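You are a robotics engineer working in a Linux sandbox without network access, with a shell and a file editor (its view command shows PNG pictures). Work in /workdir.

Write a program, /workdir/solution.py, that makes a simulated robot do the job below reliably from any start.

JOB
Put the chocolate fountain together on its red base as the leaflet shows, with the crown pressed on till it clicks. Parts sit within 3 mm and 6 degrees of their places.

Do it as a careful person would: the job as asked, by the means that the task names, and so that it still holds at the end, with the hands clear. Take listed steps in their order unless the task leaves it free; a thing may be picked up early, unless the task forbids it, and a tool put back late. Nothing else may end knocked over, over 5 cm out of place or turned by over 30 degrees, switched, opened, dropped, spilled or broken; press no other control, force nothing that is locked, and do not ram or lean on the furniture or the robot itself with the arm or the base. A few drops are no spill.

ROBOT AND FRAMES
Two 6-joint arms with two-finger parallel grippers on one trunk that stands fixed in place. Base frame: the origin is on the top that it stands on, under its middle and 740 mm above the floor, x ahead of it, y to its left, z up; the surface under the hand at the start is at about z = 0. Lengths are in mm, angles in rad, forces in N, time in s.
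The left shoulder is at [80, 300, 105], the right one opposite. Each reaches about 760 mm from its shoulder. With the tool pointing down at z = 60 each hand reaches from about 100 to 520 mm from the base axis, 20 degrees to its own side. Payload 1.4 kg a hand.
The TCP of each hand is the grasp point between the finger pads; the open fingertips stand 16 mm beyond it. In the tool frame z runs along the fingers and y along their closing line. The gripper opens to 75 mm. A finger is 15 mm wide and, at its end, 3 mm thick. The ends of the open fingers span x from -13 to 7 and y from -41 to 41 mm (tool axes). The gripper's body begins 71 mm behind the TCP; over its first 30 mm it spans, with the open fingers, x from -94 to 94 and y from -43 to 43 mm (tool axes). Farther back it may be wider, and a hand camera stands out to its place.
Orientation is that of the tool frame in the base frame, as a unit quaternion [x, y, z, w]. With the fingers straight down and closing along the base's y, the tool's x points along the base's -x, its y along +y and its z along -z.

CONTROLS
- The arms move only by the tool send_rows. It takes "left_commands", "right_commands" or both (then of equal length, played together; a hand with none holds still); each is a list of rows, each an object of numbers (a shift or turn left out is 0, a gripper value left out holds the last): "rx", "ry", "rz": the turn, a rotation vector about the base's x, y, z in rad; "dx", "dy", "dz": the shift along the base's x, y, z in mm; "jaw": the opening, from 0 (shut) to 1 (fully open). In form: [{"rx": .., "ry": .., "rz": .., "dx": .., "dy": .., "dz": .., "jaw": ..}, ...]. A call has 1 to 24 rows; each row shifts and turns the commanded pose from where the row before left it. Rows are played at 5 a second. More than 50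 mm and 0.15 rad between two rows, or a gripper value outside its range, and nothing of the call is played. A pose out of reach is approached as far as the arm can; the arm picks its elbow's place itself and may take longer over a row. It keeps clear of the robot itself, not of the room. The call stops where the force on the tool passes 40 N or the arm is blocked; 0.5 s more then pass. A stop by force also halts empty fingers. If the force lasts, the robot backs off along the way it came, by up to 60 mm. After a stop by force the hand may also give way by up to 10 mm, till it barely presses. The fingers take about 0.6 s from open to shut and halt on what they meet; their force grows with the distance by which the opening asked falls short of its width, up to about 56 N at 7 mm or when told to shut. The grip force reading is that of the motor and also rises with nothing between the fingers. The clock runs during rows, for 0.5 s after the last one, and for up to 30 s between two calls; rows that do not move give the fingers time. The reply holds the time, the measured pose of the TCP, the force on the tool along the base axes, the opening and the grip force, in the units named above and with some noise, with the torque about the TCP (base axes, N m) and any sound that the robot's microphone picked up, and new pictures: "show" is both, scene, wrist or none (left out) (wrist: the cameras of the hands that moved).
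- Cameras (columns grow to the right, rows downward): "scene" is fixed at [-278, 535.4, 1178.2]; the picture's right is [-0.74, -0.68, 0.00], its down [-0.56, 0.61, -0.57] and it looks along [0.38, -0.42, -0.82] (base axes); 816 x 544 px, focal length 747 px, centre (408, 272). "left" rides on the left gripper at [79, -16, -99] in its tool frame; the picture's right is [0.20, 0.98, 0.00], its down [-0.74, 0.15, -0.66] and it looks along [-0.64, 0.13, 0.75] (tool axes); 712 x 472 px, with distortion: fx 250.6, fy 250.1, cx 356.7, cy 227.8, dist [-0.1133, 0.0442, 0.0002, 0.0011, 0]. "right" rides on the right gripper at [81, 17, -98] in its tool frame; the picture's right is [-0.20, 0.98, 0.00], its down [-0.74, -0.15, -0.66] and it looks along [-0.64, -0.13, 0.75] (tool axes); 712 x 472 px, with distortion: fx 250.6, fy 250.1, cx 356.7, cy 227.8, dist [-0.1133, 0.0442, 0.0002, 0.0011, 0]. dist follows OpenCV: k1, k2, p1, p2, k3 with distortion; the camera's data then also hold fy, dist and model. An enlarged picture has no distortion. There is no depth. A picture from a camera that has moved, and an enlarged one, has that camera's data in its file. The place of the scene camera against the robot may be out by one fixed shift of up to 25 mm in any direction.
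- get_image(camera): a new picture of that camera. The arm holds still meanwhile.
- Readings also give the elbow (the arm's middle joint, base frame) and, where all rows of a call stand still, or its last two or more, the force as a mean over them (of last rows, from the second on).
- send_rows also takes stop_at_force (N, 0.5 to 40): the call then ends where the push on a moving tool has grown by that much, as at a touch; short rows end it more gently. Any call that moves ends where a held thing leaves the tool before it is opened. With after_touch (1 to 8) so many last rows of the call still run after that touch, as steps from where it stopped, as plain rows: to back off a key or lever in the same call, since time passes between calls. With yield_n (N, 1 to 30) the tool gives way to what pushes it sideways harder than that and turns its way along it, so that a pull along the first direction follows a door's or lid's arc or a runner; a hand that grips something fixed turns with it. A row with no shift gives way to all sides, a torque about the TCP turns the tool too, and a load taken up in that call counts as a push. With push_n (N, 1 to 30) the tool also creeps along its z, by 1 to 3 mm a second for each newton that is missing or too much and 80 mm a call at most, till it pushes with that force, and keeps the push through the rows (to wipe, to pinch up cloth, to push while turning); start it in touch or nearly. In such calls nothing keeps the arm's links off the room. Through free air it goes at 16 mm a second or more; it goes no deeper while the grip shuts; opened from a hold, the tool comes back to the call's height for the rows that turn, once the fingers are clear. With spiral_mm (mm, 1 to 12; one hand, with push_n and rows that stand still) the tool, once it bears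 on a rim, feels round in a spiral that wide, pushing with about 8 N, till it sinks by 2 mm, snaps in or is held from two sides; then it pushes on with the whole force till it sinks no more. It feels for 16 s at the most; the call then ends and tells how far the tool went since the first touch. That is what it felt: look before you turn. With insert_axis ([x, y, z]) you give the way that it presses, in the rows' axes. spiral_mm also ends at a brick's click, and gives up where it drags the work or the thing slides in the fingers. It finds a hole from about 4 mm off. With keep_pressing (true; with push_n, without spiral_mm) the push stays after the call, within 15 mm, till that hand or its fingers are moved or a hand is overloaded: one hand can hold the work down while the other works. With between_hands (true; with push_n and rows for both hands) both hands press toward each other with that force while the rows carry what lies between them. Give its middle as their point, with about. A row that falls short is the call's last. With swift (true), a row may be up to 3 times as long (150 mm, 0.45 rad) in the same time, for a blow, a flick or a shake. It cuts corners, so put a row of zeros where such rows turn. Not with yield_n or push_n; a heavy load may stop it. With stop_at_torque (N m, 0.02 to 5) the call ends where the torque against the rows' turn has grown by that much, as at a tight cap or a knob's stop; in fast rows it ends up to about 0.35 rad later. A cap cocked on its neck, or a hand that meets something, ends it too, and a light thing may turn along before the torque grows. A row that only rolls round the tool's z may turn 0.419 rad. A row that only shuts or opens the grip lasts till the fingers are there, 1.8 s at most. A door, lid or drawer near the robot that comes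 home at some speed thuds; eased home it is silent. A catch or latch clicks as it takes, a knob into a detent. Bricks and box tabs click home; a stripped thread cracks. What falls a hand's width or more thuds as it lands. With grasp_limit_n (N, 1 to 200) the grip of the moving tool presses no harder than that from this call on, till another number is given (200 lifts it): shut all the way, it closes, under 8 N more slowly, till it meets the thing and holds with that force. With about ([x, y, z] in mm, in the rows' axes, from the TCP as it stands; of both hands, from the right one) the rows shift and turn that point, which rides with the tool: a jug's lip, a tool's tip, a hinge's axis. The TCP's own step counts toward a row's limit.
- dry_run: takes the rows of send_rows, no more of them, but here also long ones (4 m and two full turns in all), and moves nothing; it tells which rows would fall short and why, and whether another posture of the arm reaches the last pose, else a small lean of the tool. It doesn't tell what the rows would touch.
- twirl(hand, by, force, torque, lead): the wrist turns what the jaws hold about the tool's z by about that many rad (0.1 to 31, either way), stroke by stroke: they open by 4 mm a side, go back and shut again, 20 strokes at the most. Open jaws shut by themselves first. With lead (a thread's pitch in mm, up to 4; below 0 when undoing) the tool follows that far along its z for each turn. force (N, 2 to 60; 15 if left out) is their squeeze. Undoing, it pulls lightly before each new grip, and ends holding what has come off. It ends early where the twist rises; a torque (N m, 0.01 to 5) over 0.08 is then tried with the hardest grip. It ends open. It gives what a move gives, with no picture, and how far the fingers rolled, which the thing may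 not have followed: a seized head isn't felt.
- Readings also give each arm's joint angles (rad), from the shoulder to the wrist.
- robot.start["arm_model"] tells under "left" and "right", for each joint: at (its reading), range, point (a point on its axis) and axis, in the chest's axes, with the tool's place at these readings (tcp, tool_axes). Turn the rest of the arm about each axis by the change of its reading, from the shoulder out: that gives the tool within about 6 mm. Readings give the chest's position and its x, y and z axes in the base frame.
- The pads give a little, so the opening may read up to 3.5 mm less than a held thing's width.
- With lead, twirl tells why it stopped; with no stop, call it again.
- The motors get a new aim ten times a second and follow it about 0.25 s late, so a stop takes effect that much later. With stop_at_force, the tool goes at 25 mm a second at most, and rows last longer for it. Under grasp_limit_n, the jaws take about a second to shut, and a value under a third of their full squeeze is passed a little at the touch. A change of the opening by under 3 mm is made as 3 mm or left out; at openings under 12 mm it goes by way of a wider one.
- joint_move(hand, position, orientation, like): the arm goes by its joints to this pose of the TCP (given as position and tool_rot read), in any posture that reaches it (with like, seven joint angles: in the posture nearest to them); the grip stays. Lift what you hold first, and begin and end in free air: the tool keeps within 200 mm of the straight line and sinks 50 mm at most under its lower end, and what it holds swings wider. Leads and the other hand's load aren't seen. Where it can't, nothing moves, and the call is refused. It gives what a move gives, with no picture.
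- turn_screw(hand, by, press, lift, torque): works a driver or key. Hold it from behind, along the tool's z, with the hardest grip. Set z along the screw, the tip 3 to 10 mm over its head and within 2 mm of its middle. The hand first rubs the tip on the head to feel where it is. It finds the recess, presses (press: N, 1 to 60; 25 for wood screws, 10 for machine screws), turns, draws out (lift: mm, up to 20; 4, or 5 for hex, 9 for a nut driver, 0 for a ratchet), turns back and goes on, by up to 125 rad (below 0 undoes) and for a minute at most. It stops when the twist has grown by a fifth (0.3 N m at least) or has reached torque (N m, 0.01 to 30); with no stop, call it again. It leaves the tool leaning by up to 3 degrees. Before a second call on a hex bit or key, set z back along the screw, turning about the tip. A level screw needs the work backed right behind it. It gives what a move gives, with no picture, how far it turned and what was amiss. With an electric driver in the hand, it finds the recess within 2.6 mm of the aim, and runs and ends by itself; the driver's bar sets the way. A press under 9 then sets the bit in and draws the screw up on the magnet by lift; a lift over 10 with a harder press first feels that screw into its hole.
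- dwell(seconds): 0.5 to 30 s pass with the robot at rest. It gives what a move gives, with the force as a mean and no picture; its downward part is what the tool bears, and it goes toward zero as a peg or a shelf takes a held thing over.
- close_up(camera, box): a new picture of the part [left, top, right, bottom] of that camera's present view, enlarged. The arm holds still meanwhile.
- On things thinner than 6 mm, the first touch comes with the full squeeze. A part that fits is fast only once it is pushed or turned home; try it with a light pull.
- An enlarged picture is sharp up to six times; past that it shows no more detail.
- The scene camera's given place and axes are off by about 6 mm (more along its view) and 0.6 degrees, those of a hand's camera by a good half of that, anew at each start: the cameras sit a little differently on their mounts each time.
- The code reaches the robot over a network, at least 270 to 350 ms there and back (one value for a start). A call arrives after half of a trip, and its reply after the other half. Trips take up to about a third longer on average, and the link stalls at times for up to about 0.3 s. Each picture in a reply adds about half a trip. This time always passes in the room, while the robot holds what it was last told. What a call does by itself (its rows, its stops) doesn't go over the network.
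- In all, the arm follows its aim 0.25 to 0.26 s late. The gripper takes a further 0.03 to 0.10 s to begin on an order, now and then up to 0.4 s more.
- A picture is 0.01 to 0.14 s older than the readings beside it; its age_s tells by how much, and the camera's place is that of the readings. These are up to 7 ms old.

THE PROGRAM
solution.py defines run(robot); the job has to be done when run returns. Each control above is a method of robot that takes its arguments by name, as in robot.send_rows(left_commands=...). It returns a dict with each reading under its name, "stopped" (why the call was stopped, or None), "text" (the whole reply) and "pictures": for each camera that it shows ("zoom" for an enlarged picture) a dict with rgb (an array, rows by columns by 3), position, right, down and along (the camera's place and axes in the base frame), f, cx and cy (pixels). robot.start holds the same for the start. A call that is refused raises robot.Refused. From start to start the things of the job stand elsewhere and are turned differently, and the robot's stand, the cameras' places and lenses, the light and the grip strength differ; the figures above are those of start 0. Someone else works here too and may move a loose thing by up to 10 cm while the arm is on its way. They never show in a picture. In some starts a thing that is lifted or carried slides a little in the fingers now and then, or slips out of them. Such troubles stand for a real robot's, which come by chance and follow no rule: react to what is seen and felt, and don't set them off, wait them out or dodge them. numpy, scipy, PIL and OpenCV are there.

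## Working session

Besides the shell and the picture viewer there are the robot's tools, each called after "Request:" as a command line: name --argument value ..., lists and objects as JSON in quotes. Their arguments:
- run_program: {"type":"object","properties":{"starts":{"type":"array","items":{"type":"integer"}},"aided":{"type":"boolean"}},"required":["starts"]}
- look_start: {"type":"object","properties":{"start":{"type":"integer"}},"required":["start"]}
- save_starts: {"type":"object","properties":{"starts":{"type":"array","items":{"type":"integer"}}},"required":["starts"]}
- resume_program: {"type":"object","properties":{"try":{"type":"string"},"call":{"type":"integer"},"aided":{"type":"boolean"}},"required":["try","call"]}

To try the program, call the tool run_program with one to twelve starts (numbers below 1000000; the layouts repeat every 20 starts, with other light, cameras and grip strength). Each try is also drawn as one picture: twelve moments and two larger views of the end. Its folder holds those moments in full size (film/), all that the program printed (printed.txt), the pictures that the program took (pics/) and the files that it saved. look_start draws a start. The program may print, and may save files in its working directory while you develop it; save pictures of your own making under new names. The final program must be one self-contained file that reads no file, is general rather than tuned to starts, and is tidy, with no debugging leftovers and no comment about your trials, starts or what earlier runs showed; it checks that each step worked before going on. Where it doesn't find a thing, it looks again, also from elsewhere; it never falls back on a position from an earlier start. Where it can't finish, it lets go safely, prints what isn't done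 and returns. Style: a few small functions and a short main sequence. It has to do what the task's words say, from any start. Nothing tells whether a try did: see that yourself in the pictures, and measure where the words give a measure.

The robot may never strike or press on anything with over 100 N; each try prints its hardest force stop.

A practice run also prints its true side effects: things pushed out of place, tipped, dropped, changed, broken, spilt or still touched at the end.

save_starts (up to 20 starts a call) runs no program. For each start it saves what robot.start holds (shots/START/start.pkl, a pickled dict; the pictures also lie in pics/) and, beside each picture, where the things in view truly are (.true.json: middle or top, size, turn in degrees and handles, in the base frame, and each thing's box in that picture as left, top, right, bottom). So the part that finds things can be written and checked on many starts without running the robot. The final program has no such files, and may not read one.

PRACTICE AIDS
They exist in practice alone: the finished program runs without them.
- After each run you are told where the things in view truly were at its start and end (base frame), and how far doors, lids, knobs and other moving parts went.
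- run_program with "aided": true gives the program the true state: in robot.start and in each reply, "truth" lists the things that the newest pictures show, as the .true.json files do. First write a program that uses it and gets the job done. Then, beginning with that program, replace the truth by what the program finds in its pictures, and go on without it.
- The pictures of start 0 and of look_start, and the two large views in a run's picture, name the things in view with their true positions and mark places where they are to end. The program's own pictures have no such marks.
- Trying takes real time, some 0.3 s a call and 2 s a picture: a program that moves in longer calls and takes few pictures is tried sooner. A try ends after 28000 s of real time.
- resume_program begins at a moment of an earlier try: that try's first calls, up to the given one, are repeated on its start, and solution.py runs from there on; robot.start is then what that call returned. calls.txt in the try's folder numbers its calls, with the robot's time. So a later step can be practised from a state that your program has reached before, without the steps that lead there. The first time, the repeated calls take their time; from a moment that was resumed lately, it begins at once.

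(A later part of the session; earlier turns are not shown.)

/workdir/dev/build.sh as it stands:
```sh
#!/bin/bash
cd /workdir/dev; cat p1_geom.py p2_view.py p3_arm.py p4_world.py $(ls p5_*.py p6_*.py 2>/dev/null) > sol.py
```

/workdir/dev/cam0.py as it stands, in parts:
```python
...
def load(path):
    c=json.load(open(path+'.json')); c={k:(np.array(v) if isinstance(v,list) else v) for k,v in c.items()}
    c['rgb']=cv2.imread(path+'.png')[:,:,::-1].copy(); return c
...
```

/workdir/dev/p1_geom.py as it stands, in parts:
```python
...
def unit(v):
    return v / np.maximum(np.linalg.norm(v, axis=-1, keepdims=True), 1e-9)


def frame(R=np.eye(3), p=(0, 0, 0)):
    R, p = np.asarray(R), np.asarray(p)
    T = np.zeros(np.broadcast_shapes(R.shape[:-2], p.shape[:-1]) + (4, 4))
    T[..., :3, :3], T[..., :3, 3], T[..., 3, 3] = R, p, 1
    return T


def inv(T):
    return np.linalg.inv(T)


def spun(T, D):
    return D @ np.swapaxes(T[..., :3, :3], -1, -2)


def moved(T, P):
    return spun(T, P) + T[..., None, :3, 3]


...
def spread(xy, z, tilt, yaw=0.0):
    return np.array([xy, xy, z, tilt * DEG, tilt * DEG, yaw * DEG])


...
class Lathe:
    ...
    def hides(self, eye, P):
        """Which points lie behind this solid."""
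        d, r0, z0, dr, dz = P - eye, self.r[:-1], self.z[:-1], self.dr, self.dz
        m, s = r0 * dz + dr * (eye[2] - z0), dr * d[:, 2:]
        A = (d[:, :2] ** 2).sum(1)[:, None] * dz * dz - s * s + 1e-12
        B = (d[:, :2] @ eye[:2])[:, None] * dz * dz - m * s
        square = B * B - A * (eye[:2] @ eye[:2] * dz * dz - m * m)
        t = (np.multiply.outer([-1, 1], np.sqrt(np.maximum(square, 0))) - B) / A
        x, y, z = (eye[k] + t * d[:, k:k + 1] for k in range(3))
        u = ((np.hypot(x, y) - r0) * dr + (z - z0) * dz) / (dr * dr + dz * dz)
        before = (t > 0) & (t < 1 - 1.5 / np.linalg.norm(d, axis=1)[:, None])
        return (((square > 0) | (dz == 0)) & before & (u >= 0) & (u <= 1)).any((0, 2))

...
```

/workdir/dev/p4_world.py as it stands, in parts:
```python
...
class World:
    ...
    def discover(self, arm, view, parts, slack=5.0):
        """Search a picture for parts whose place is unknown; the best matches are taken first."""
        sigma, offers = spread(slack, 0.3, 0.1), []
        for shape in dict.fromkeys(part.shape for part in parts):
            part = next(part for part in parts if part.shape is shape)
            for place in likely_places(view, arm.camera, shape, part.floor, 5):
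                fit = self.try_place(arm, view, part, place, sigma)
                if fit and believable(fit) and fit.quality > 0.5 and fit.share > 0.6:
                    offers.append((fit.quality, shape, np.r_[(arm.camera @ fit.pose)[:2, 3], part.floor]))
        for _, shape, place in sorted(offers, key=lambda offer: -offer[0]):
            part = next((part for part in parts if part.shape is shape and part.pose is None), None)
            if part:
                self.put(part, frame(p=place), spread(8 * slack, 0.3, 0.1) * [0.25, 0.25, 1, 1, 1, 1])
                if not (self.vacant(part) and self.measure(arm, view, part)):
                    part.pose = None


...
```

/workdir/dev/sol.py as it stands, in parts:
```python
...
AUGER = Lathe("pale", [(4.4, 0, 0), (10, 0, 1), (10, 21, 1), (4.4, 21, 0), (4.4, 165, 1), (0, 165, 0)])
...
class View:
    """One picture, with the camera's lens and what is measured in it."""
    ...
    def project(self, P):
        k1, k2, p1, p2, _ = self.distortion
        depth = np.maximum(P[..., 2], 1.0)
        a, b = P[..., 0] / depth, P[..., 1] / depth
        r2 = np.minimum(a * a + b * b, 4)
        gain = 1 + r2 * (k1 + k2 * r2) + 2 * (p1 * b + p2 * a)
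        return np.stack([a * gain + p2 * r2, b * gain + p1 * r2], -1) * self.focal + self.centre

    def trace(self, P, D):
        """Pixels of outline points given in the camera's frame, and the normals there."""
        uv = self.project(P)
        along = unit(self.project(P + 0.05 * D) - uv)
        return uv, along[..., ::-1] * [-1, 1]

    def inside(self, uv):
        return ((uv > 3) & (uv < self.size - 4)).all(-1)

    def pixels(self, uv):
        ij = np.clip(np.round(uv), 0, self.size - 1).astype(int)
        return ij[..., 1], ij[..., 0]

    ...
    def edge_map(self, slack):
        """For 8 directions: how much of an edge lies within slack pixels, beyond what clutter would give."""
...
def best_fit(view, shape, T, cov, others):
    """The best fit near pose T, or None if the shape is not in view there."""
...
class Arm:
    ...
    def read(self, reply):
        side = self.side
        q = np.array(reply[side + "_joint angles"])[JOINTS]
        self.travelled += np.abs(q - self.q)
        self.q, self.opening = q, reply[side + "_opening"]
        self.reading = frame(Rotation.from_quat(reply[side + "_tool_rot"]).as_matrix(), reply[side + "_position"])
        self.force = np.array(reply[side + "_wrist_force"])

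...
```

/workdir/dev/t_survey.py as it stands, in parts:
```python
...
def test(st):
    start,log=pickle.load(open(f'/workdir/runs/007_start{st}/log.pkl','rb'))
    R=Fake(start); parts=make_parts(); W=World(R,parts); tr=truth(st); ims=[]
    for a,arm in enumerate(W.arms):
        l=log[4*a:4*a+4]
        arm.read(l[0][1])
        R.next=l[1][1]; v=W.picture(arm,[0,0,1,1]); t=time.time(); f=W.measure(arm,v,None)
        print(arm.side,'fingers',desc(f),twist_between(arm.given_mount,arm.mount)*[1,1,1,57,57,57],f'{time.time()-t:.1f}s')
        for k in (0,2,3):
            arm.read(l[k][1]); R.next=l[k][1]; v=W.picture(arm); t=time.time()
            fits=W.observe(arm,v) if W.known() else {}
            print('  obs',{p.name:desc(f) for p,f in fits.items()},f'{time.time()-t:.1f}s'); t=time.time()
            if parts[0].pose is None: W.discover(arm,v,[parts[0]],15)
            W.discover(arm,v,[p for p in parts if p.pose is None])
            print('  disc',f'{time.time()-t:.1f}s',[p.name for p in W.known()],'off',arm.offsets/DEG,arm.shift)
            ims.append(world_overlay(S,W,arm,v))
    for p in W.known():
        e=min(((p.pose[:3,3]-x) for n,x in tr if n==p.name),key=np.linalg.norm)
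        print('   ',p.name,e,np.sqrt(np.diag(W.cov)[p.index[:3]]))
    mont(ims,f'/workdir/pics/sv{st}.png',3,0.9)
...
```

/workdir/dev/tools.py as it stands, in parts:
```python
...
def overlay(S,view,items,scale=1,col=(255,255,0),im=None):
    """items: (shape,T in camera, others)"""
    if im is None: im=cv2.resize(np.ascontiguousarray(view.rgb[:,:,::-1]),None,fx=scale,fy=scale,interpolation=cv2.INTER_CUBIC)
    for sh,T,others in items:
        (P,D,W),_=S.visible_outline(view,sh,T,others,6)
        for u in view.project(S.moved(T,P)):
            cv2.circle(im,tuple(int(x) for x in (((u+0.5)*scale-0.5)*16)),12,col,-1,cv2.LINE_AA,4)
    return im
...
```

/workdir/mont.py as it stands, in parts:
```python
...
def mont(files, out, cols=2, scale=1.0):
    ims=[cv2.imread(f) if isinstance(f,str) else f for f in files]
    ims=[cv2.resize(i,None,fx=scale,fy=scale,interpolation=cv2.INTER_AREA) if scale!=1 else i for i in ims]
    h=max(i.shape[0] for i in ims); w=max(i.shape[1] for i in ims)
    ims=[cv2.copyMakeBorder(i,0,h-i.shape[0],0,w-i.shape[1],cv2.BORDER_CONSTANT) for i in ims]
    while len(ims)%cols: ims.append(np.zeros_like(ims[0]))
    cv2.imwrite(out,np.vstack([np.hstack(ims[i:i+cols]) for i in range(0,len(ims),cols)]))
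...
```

View /workdir/pics/dbg.png

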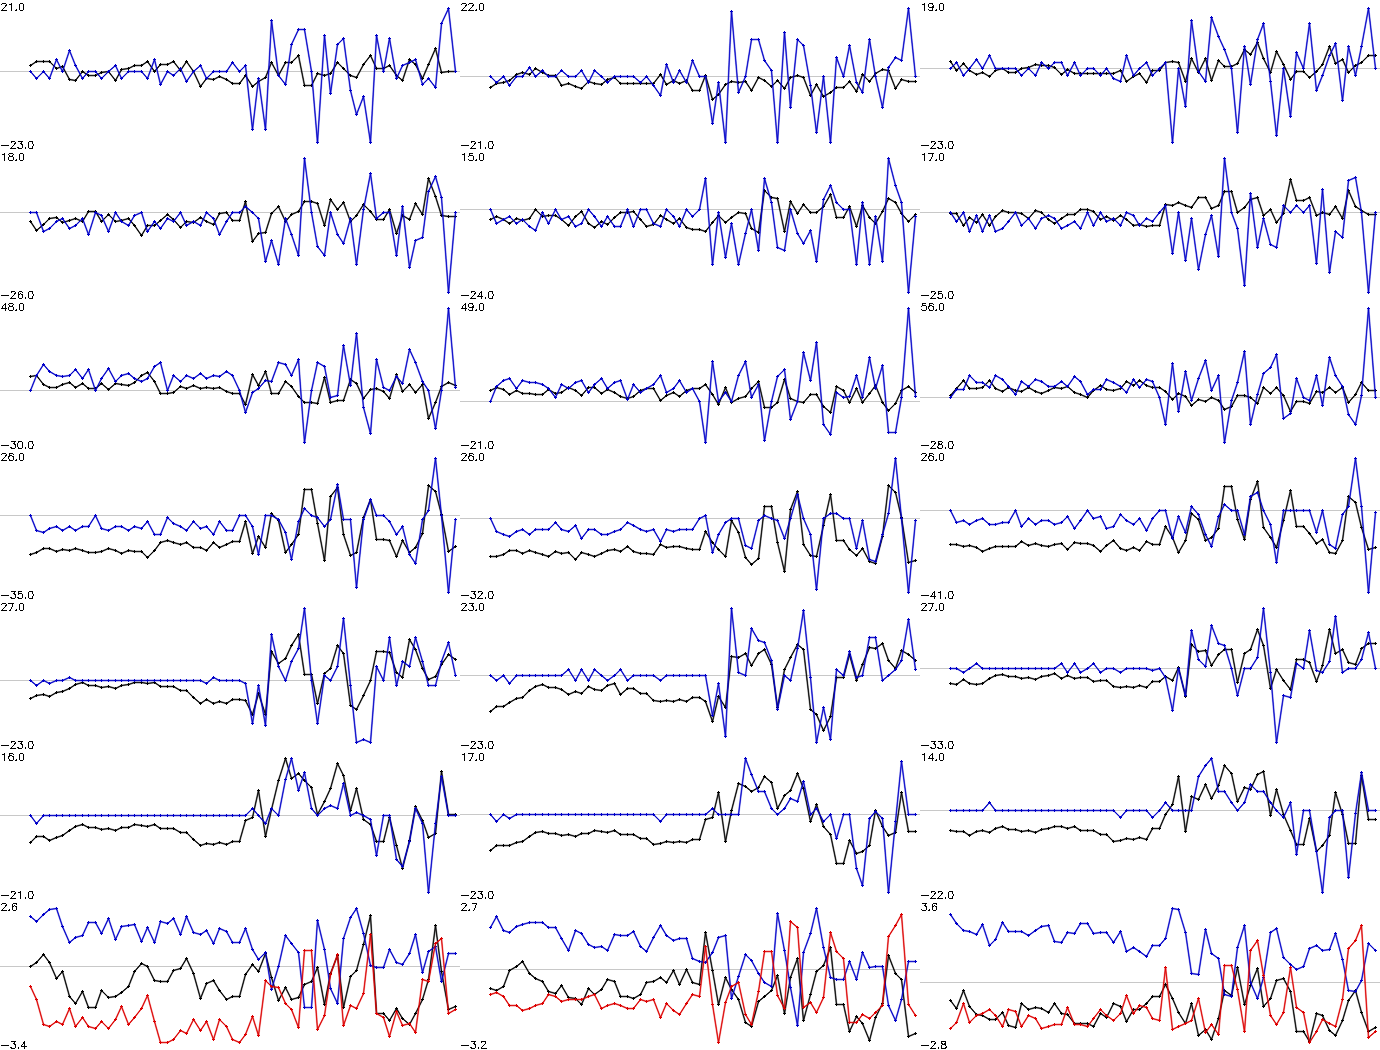

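```bash
cd /workdir/dev; sed -i "s#open(f'/workdir/runs/007_start{st}/log.pkl','rb')#open(glob.glob(f'/workdir/runs/00[78]_start{st}/log.pkl')[0],'rb')#" t_survey.py; sed -i 's/fit.quality > 0.5 and fit.share > 0.6/fit.quality > 0.42 and fit.share > 0.6/' p4_world.py; bash build.sh; python3 t_survey.py 40
```

```text
left fingers q0.73 sup228 tint0.42 sur3.4 sh0.88 [ 3.46  2.71  2.39  0.14 -0.34  0.09] 0.3s
  obs {} 0.0s
  disc 7.8s ['basin', 'small', 'crown'] off [-0.07 -1.56 -0.14 -0.68 -0.31  0.21] [-3.77  0.94 -2.17]
  obs {'basin': 'q0.56 sup153 tint0.90 sur3.9 sh1.00', 'small': 'q0.41 sup30 tint0.55 sur1.6 sh1.00'} 0.2s
  disc 2.6s ['base', 'basin', 'small', 'crown'] off [-0.08 -0.74 -0.11 -1.23 -0.87 -0.74] [-5.4   1.52 -1.3 ]
  obs {'small': 'q0.40 sup31 tint0.53 sur3.4 sh1.00', 'crown': 'q0.56 sup33 tint0.73 sur0.9 sh0.44'} 0.1s
  disc 1.8s ['base', 'basin', 'small', 'crown'] off [-0.27 -0.67 -0.33 -1.45 -1.04 -0.99] [-6.2   2.26 -0.35]
right fingers q0.83 sup263 tint0.37 sur0.6 sh0.88 [ 0.57 -2.38  0.57 -0.01  0.09 -0.06] 0.2s
  obs {'base': 'q0.50 sup52 tint0.17 sur3.9 sh0.65'} 0.3s
  disc 2.6s ['base', 'basin', 'large', 'middle', 'small', 'crown'] off [ 0.52 -0.09 -0.02  1.31  1.61 -2.58] [-0.74  5.79  1.08]
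  obs {'basin': 'q0.39 sup27 tint0.84 sur7.7 sh0.36', 'base': 'q0.47 sup61 tint0.19 sur3.1 sh0.76', 'middle': 'q0.41 sup35 tint0.36 sur0.5 sh1.00'} 0.2s
  disc 1.1s ['base', 'basin', 'large', 'middle', 'small', 'crown'] off [ 0.48 -0.24  0.27  2.13  1.86 -2.02] [0.81 6.17 0.41]
  obs {'large': 'q0.39 sup27 tint0.34 sur4.8 sh1.00'} 0.1s
  disc 0.9s ['base', 'basin', 'large', 'middle', 'small', 'crown'] off [ 0.92 -0.4  -0.    2.05  1.87 -1.57] [1.43 5.71 0.73]
    base [-2.76 -0.76  0.01] [3.03 3.01 0.28]
    basin [-1.96 -0.33  0.36] [3.13 3.02 0.27]
    large [-5.83 -2.58 -0.08] [4.15 3.03 0.29]
    middle [-4.96 -0.33 -0.09] [3.44 2.96 0.29]
    small [ 1.41 -2.18 -0.21] [3.66 3.18 0.29]
    crown [ 1.53 -1.62  0.01] [3.64 2.95 0.29]
```

View /workdir/pics/sv40.png

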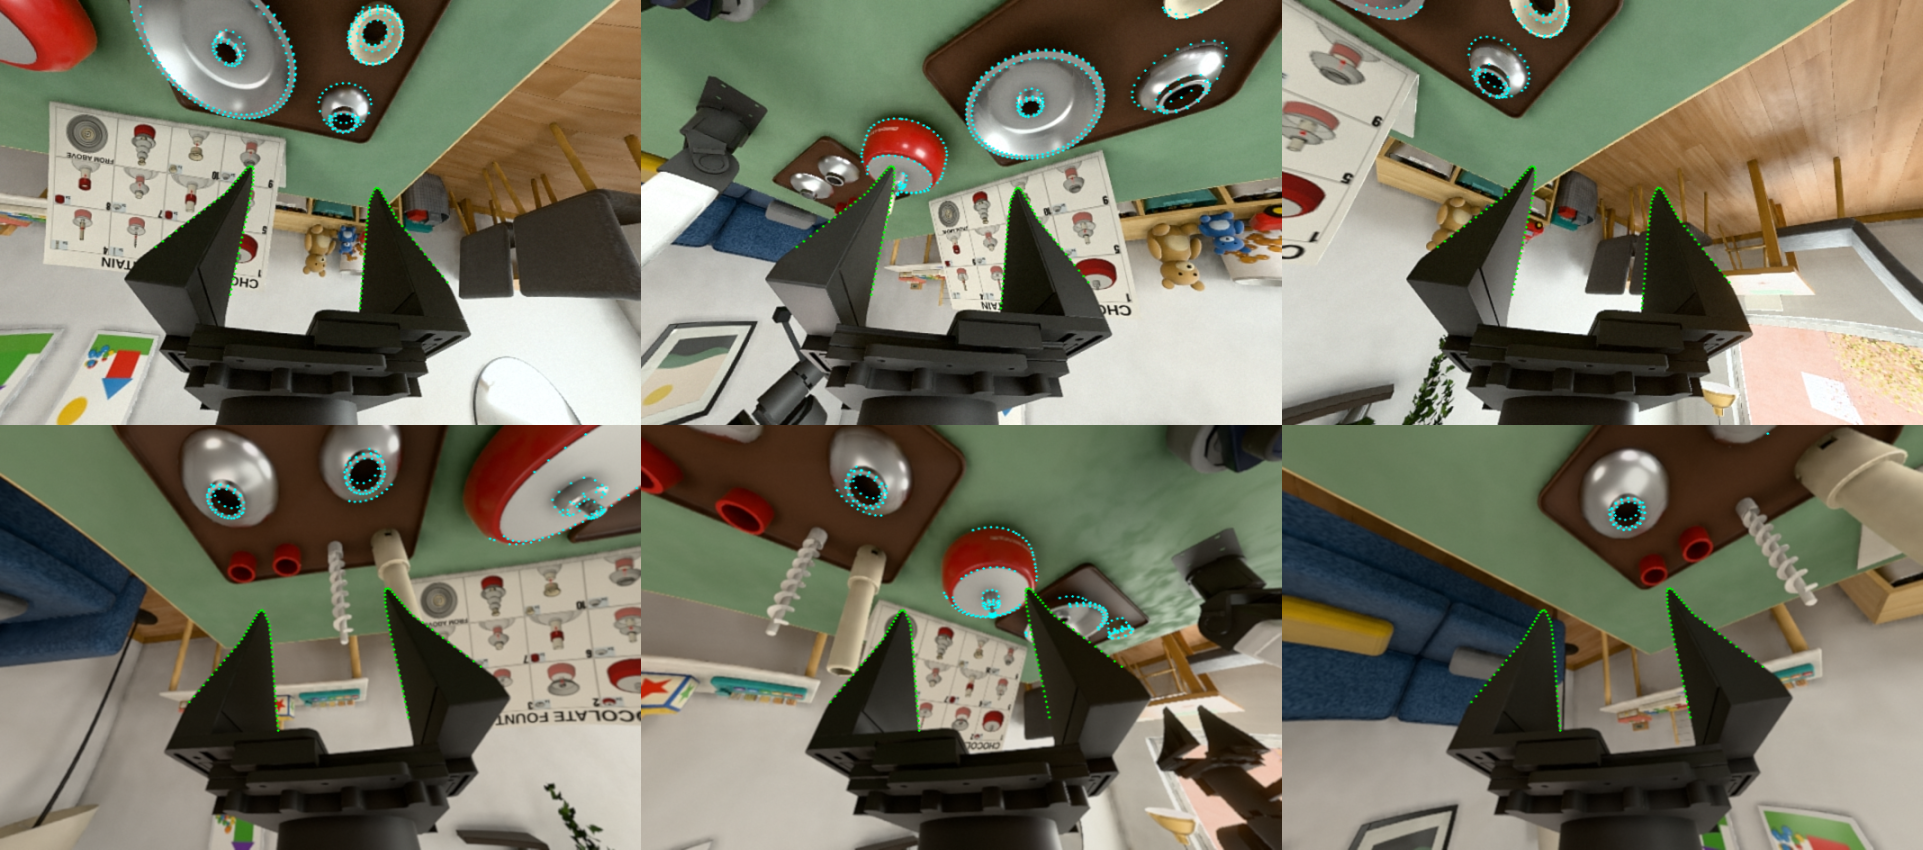

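```bash
cd /workdir/dev; python3 - <<'E'
s=open('p1_geom.py').read()
s=s.replace('''        u = ((np.hypot(x, y) - r0) * dr + (z - z0) * dz) / (dr * dr + dz * dz)
        before''','''        u = np.where(dz == 0, np.hypot(x, y) - r0, z - z0) / np.where(dz == 0, dr, dz)
        before''')
open('p1_geom.py','w').write(s)
E
bash build.sh; cat > t_aug.py <<'E'
from refit import *
import cam0
shots=pickle.load(open('cams.pkl','rb'))
run='/workdir/runs/006_start8/'
files=sorted(f[:-4] for f in glob.glob(run+'pics/*.png') if '000_' not in f)
pairs=[(files[i],files[i+1]) for i in range(0,len(files),2)][8:]
ims=[]
for (a,b),C in zip(pairs,shots):
    for f_ in (a,b):
        v=View(cam0.load(f_)); T=inv(C)@frame(p=[375,-140,5])
        P=moved(T,np.array([[0,0,z] for z in range(0,166,15)],float)); uv=v.project(P); ok=v.inside(uv)&(P[:,2]>20)
        sc=v.focal[0]/np.linalg.norm(P[5])
        if ok.sum()>3 and sc>1.5: print(f_[-9:],ok.sum(),round(sc,1),inv(T)[:3,3]); ims.append(f_+'.png')
mont(ims[:6],'/workdir/pics/dbg.png',3,0.8)
E
python3 t_aug.py
```

```text
/029_zoom 4 2.0 [-243.23 -135.96  198.37]
/037_zoom 4 2.5 [-233.34  -82.78   68.31]
040_right 12 1.5 [-147.24  -51.09  121.61]
/048_zoom 12 2.0 [-196.68  -66.17   85.31]
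/050_zoom 12 2.3 [-181.9   -22.48   77.22]
```

View /workdir/pics/dbg.png

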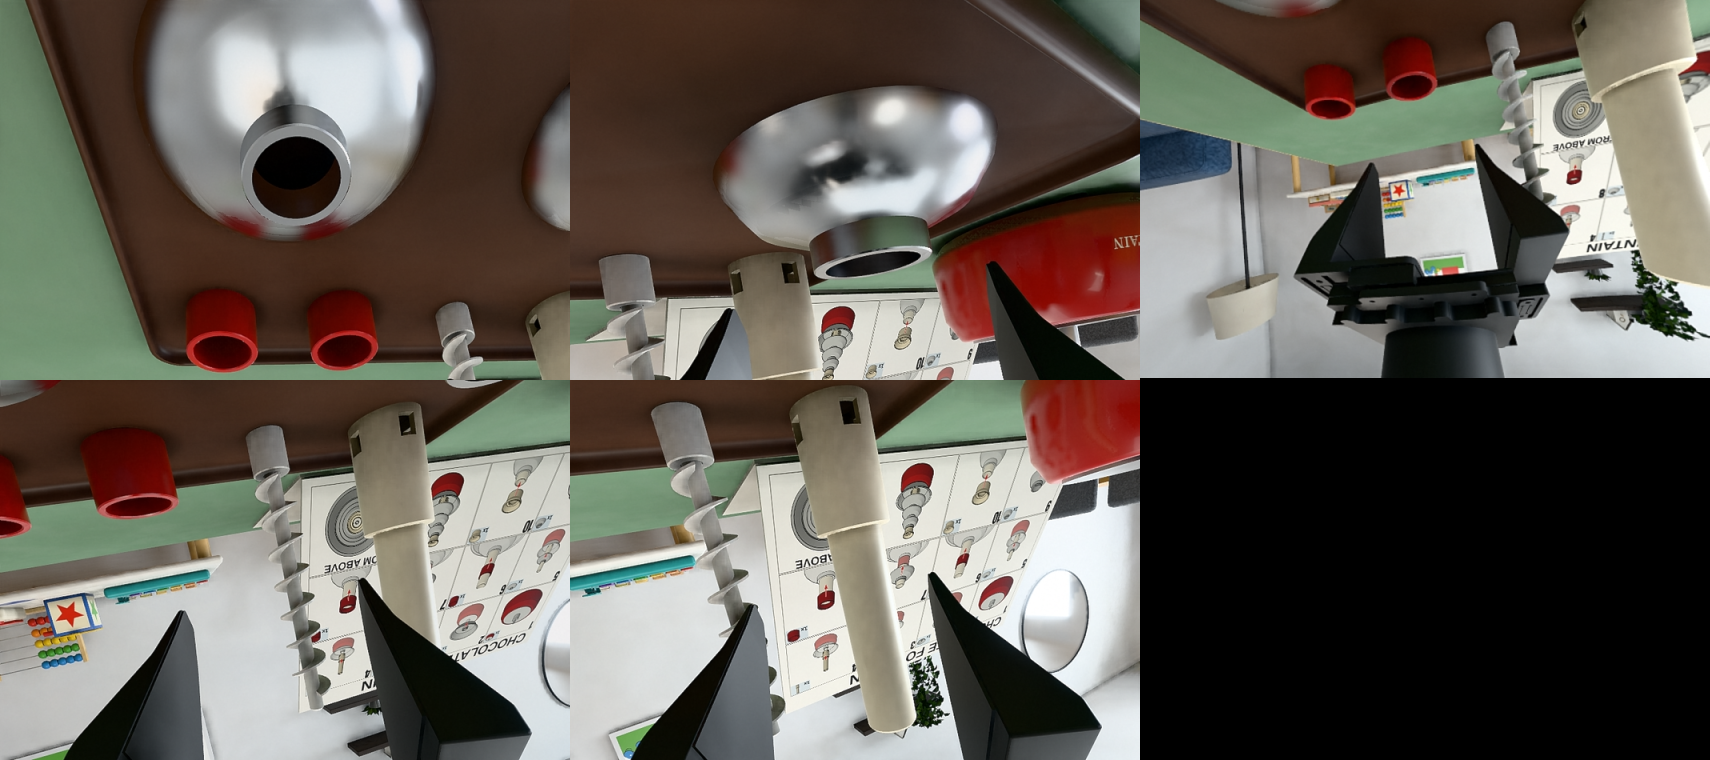

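```bash
cd /workdir/dev; cat > t_aug.py <<'E'
from refit import *
import cam0
from scipy.optimize import minimize
shots=pickle.load(open('cams.pkl','rb'))
run='/workdir/runs/006_start8/'
files=sorted(f[:-4] for f in glob.glob(run+'pics/*.png') if '000_' not in f)
pairs=[(files[i],files[i+1]) for i in range(0,len(files),2)][8:]
obs=[]
for (a,b),C in zip(pairs,shots):
    for f_ in (a,b):
        if f_[-8:] in ('048_zoom','050_zoom') or f_[-9:]=='040_right':
            v=View(cam0.load(f_)); T=inv(C)@frame(p=[375,-140,5]); f=best_fit(v,AUGER,T,np.diag(spread(1.5,1,0.5,0.1)**2),[]); obs.append((v,f.pose)); print(f.quality)
def helix(h,pitch,ph,r,z): a=h*2*np.pi*z/pitch+ph; return np.column_stack([r*np.cos(a),r*np.sin(a),z]),unit(np.column_stack([-r*np.sin(a)*h,r*np.cos(a)*h,0*z+pitch/2/np.pi]))
z=np.linspace(26,150,400); res=[]
for h in (1,-1):
  for pitch in np.arange(17,22,0.1):
    for ph in np.arange(0,6.28,0.2):
        P,D=helix(h,pitch,ph,11.5,z); s=0
        for v,T in obs:
            uv,n=v.trace(moved(T,P),spun(T,D)); d=np.round(np.arctan2(n[:,1],n[:,0])*8/np.pi).astype(int)%8
            s+=v.edge_map(1)[(*v.pixels(uv),d)].mean()
        res.append((s,h,pitch,ph))
res.sort(reverse=True); print(np.array(res[:6]))
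_,h,pitch,ph=res[0]; ims=[]
for v,T in obs[1:]:
    P,D=helix(h,pitch,ph,11.5,np.linspace(21,165,300)); uv=v.project(moved(T,P)); sc=3
    im=overlay(S,v,[(AUGER,T,[])],sc); im0=im.copy()
    for u in uv: cv2.circle(im,tuple(int(x) for x in ((u+.5)*sc-.5)),1,(0,0,255),-1)
    lo=(uv.min(0)*sc-[60,200]).clip(0).astype(int); ims+= [im0[lo[1]:lo[1]+1150,lo[0]:lo[0]+400],im[lo[1]:lo[1]+1150,lo[0]:lo[0]+400]]
mont(ims,'/workdir/pics/dbg.png',4,1)
E
python3 t_aug.py
```

```text
0.28038894137108317
0.3902978751951518
0.29171275945056385
[[ 1.24  1.   18.3   1.  ]
 [ 1.24  1.   18.2   0.8 ]
 [ 1.22  1.   18.4   1.2 ]
 [ 1.21  1.   18.1   0.6 ]
 [ 1.19  1.   18.4   1.  ]
 [ 1.18  1.   18.5   1.2 ]]
```

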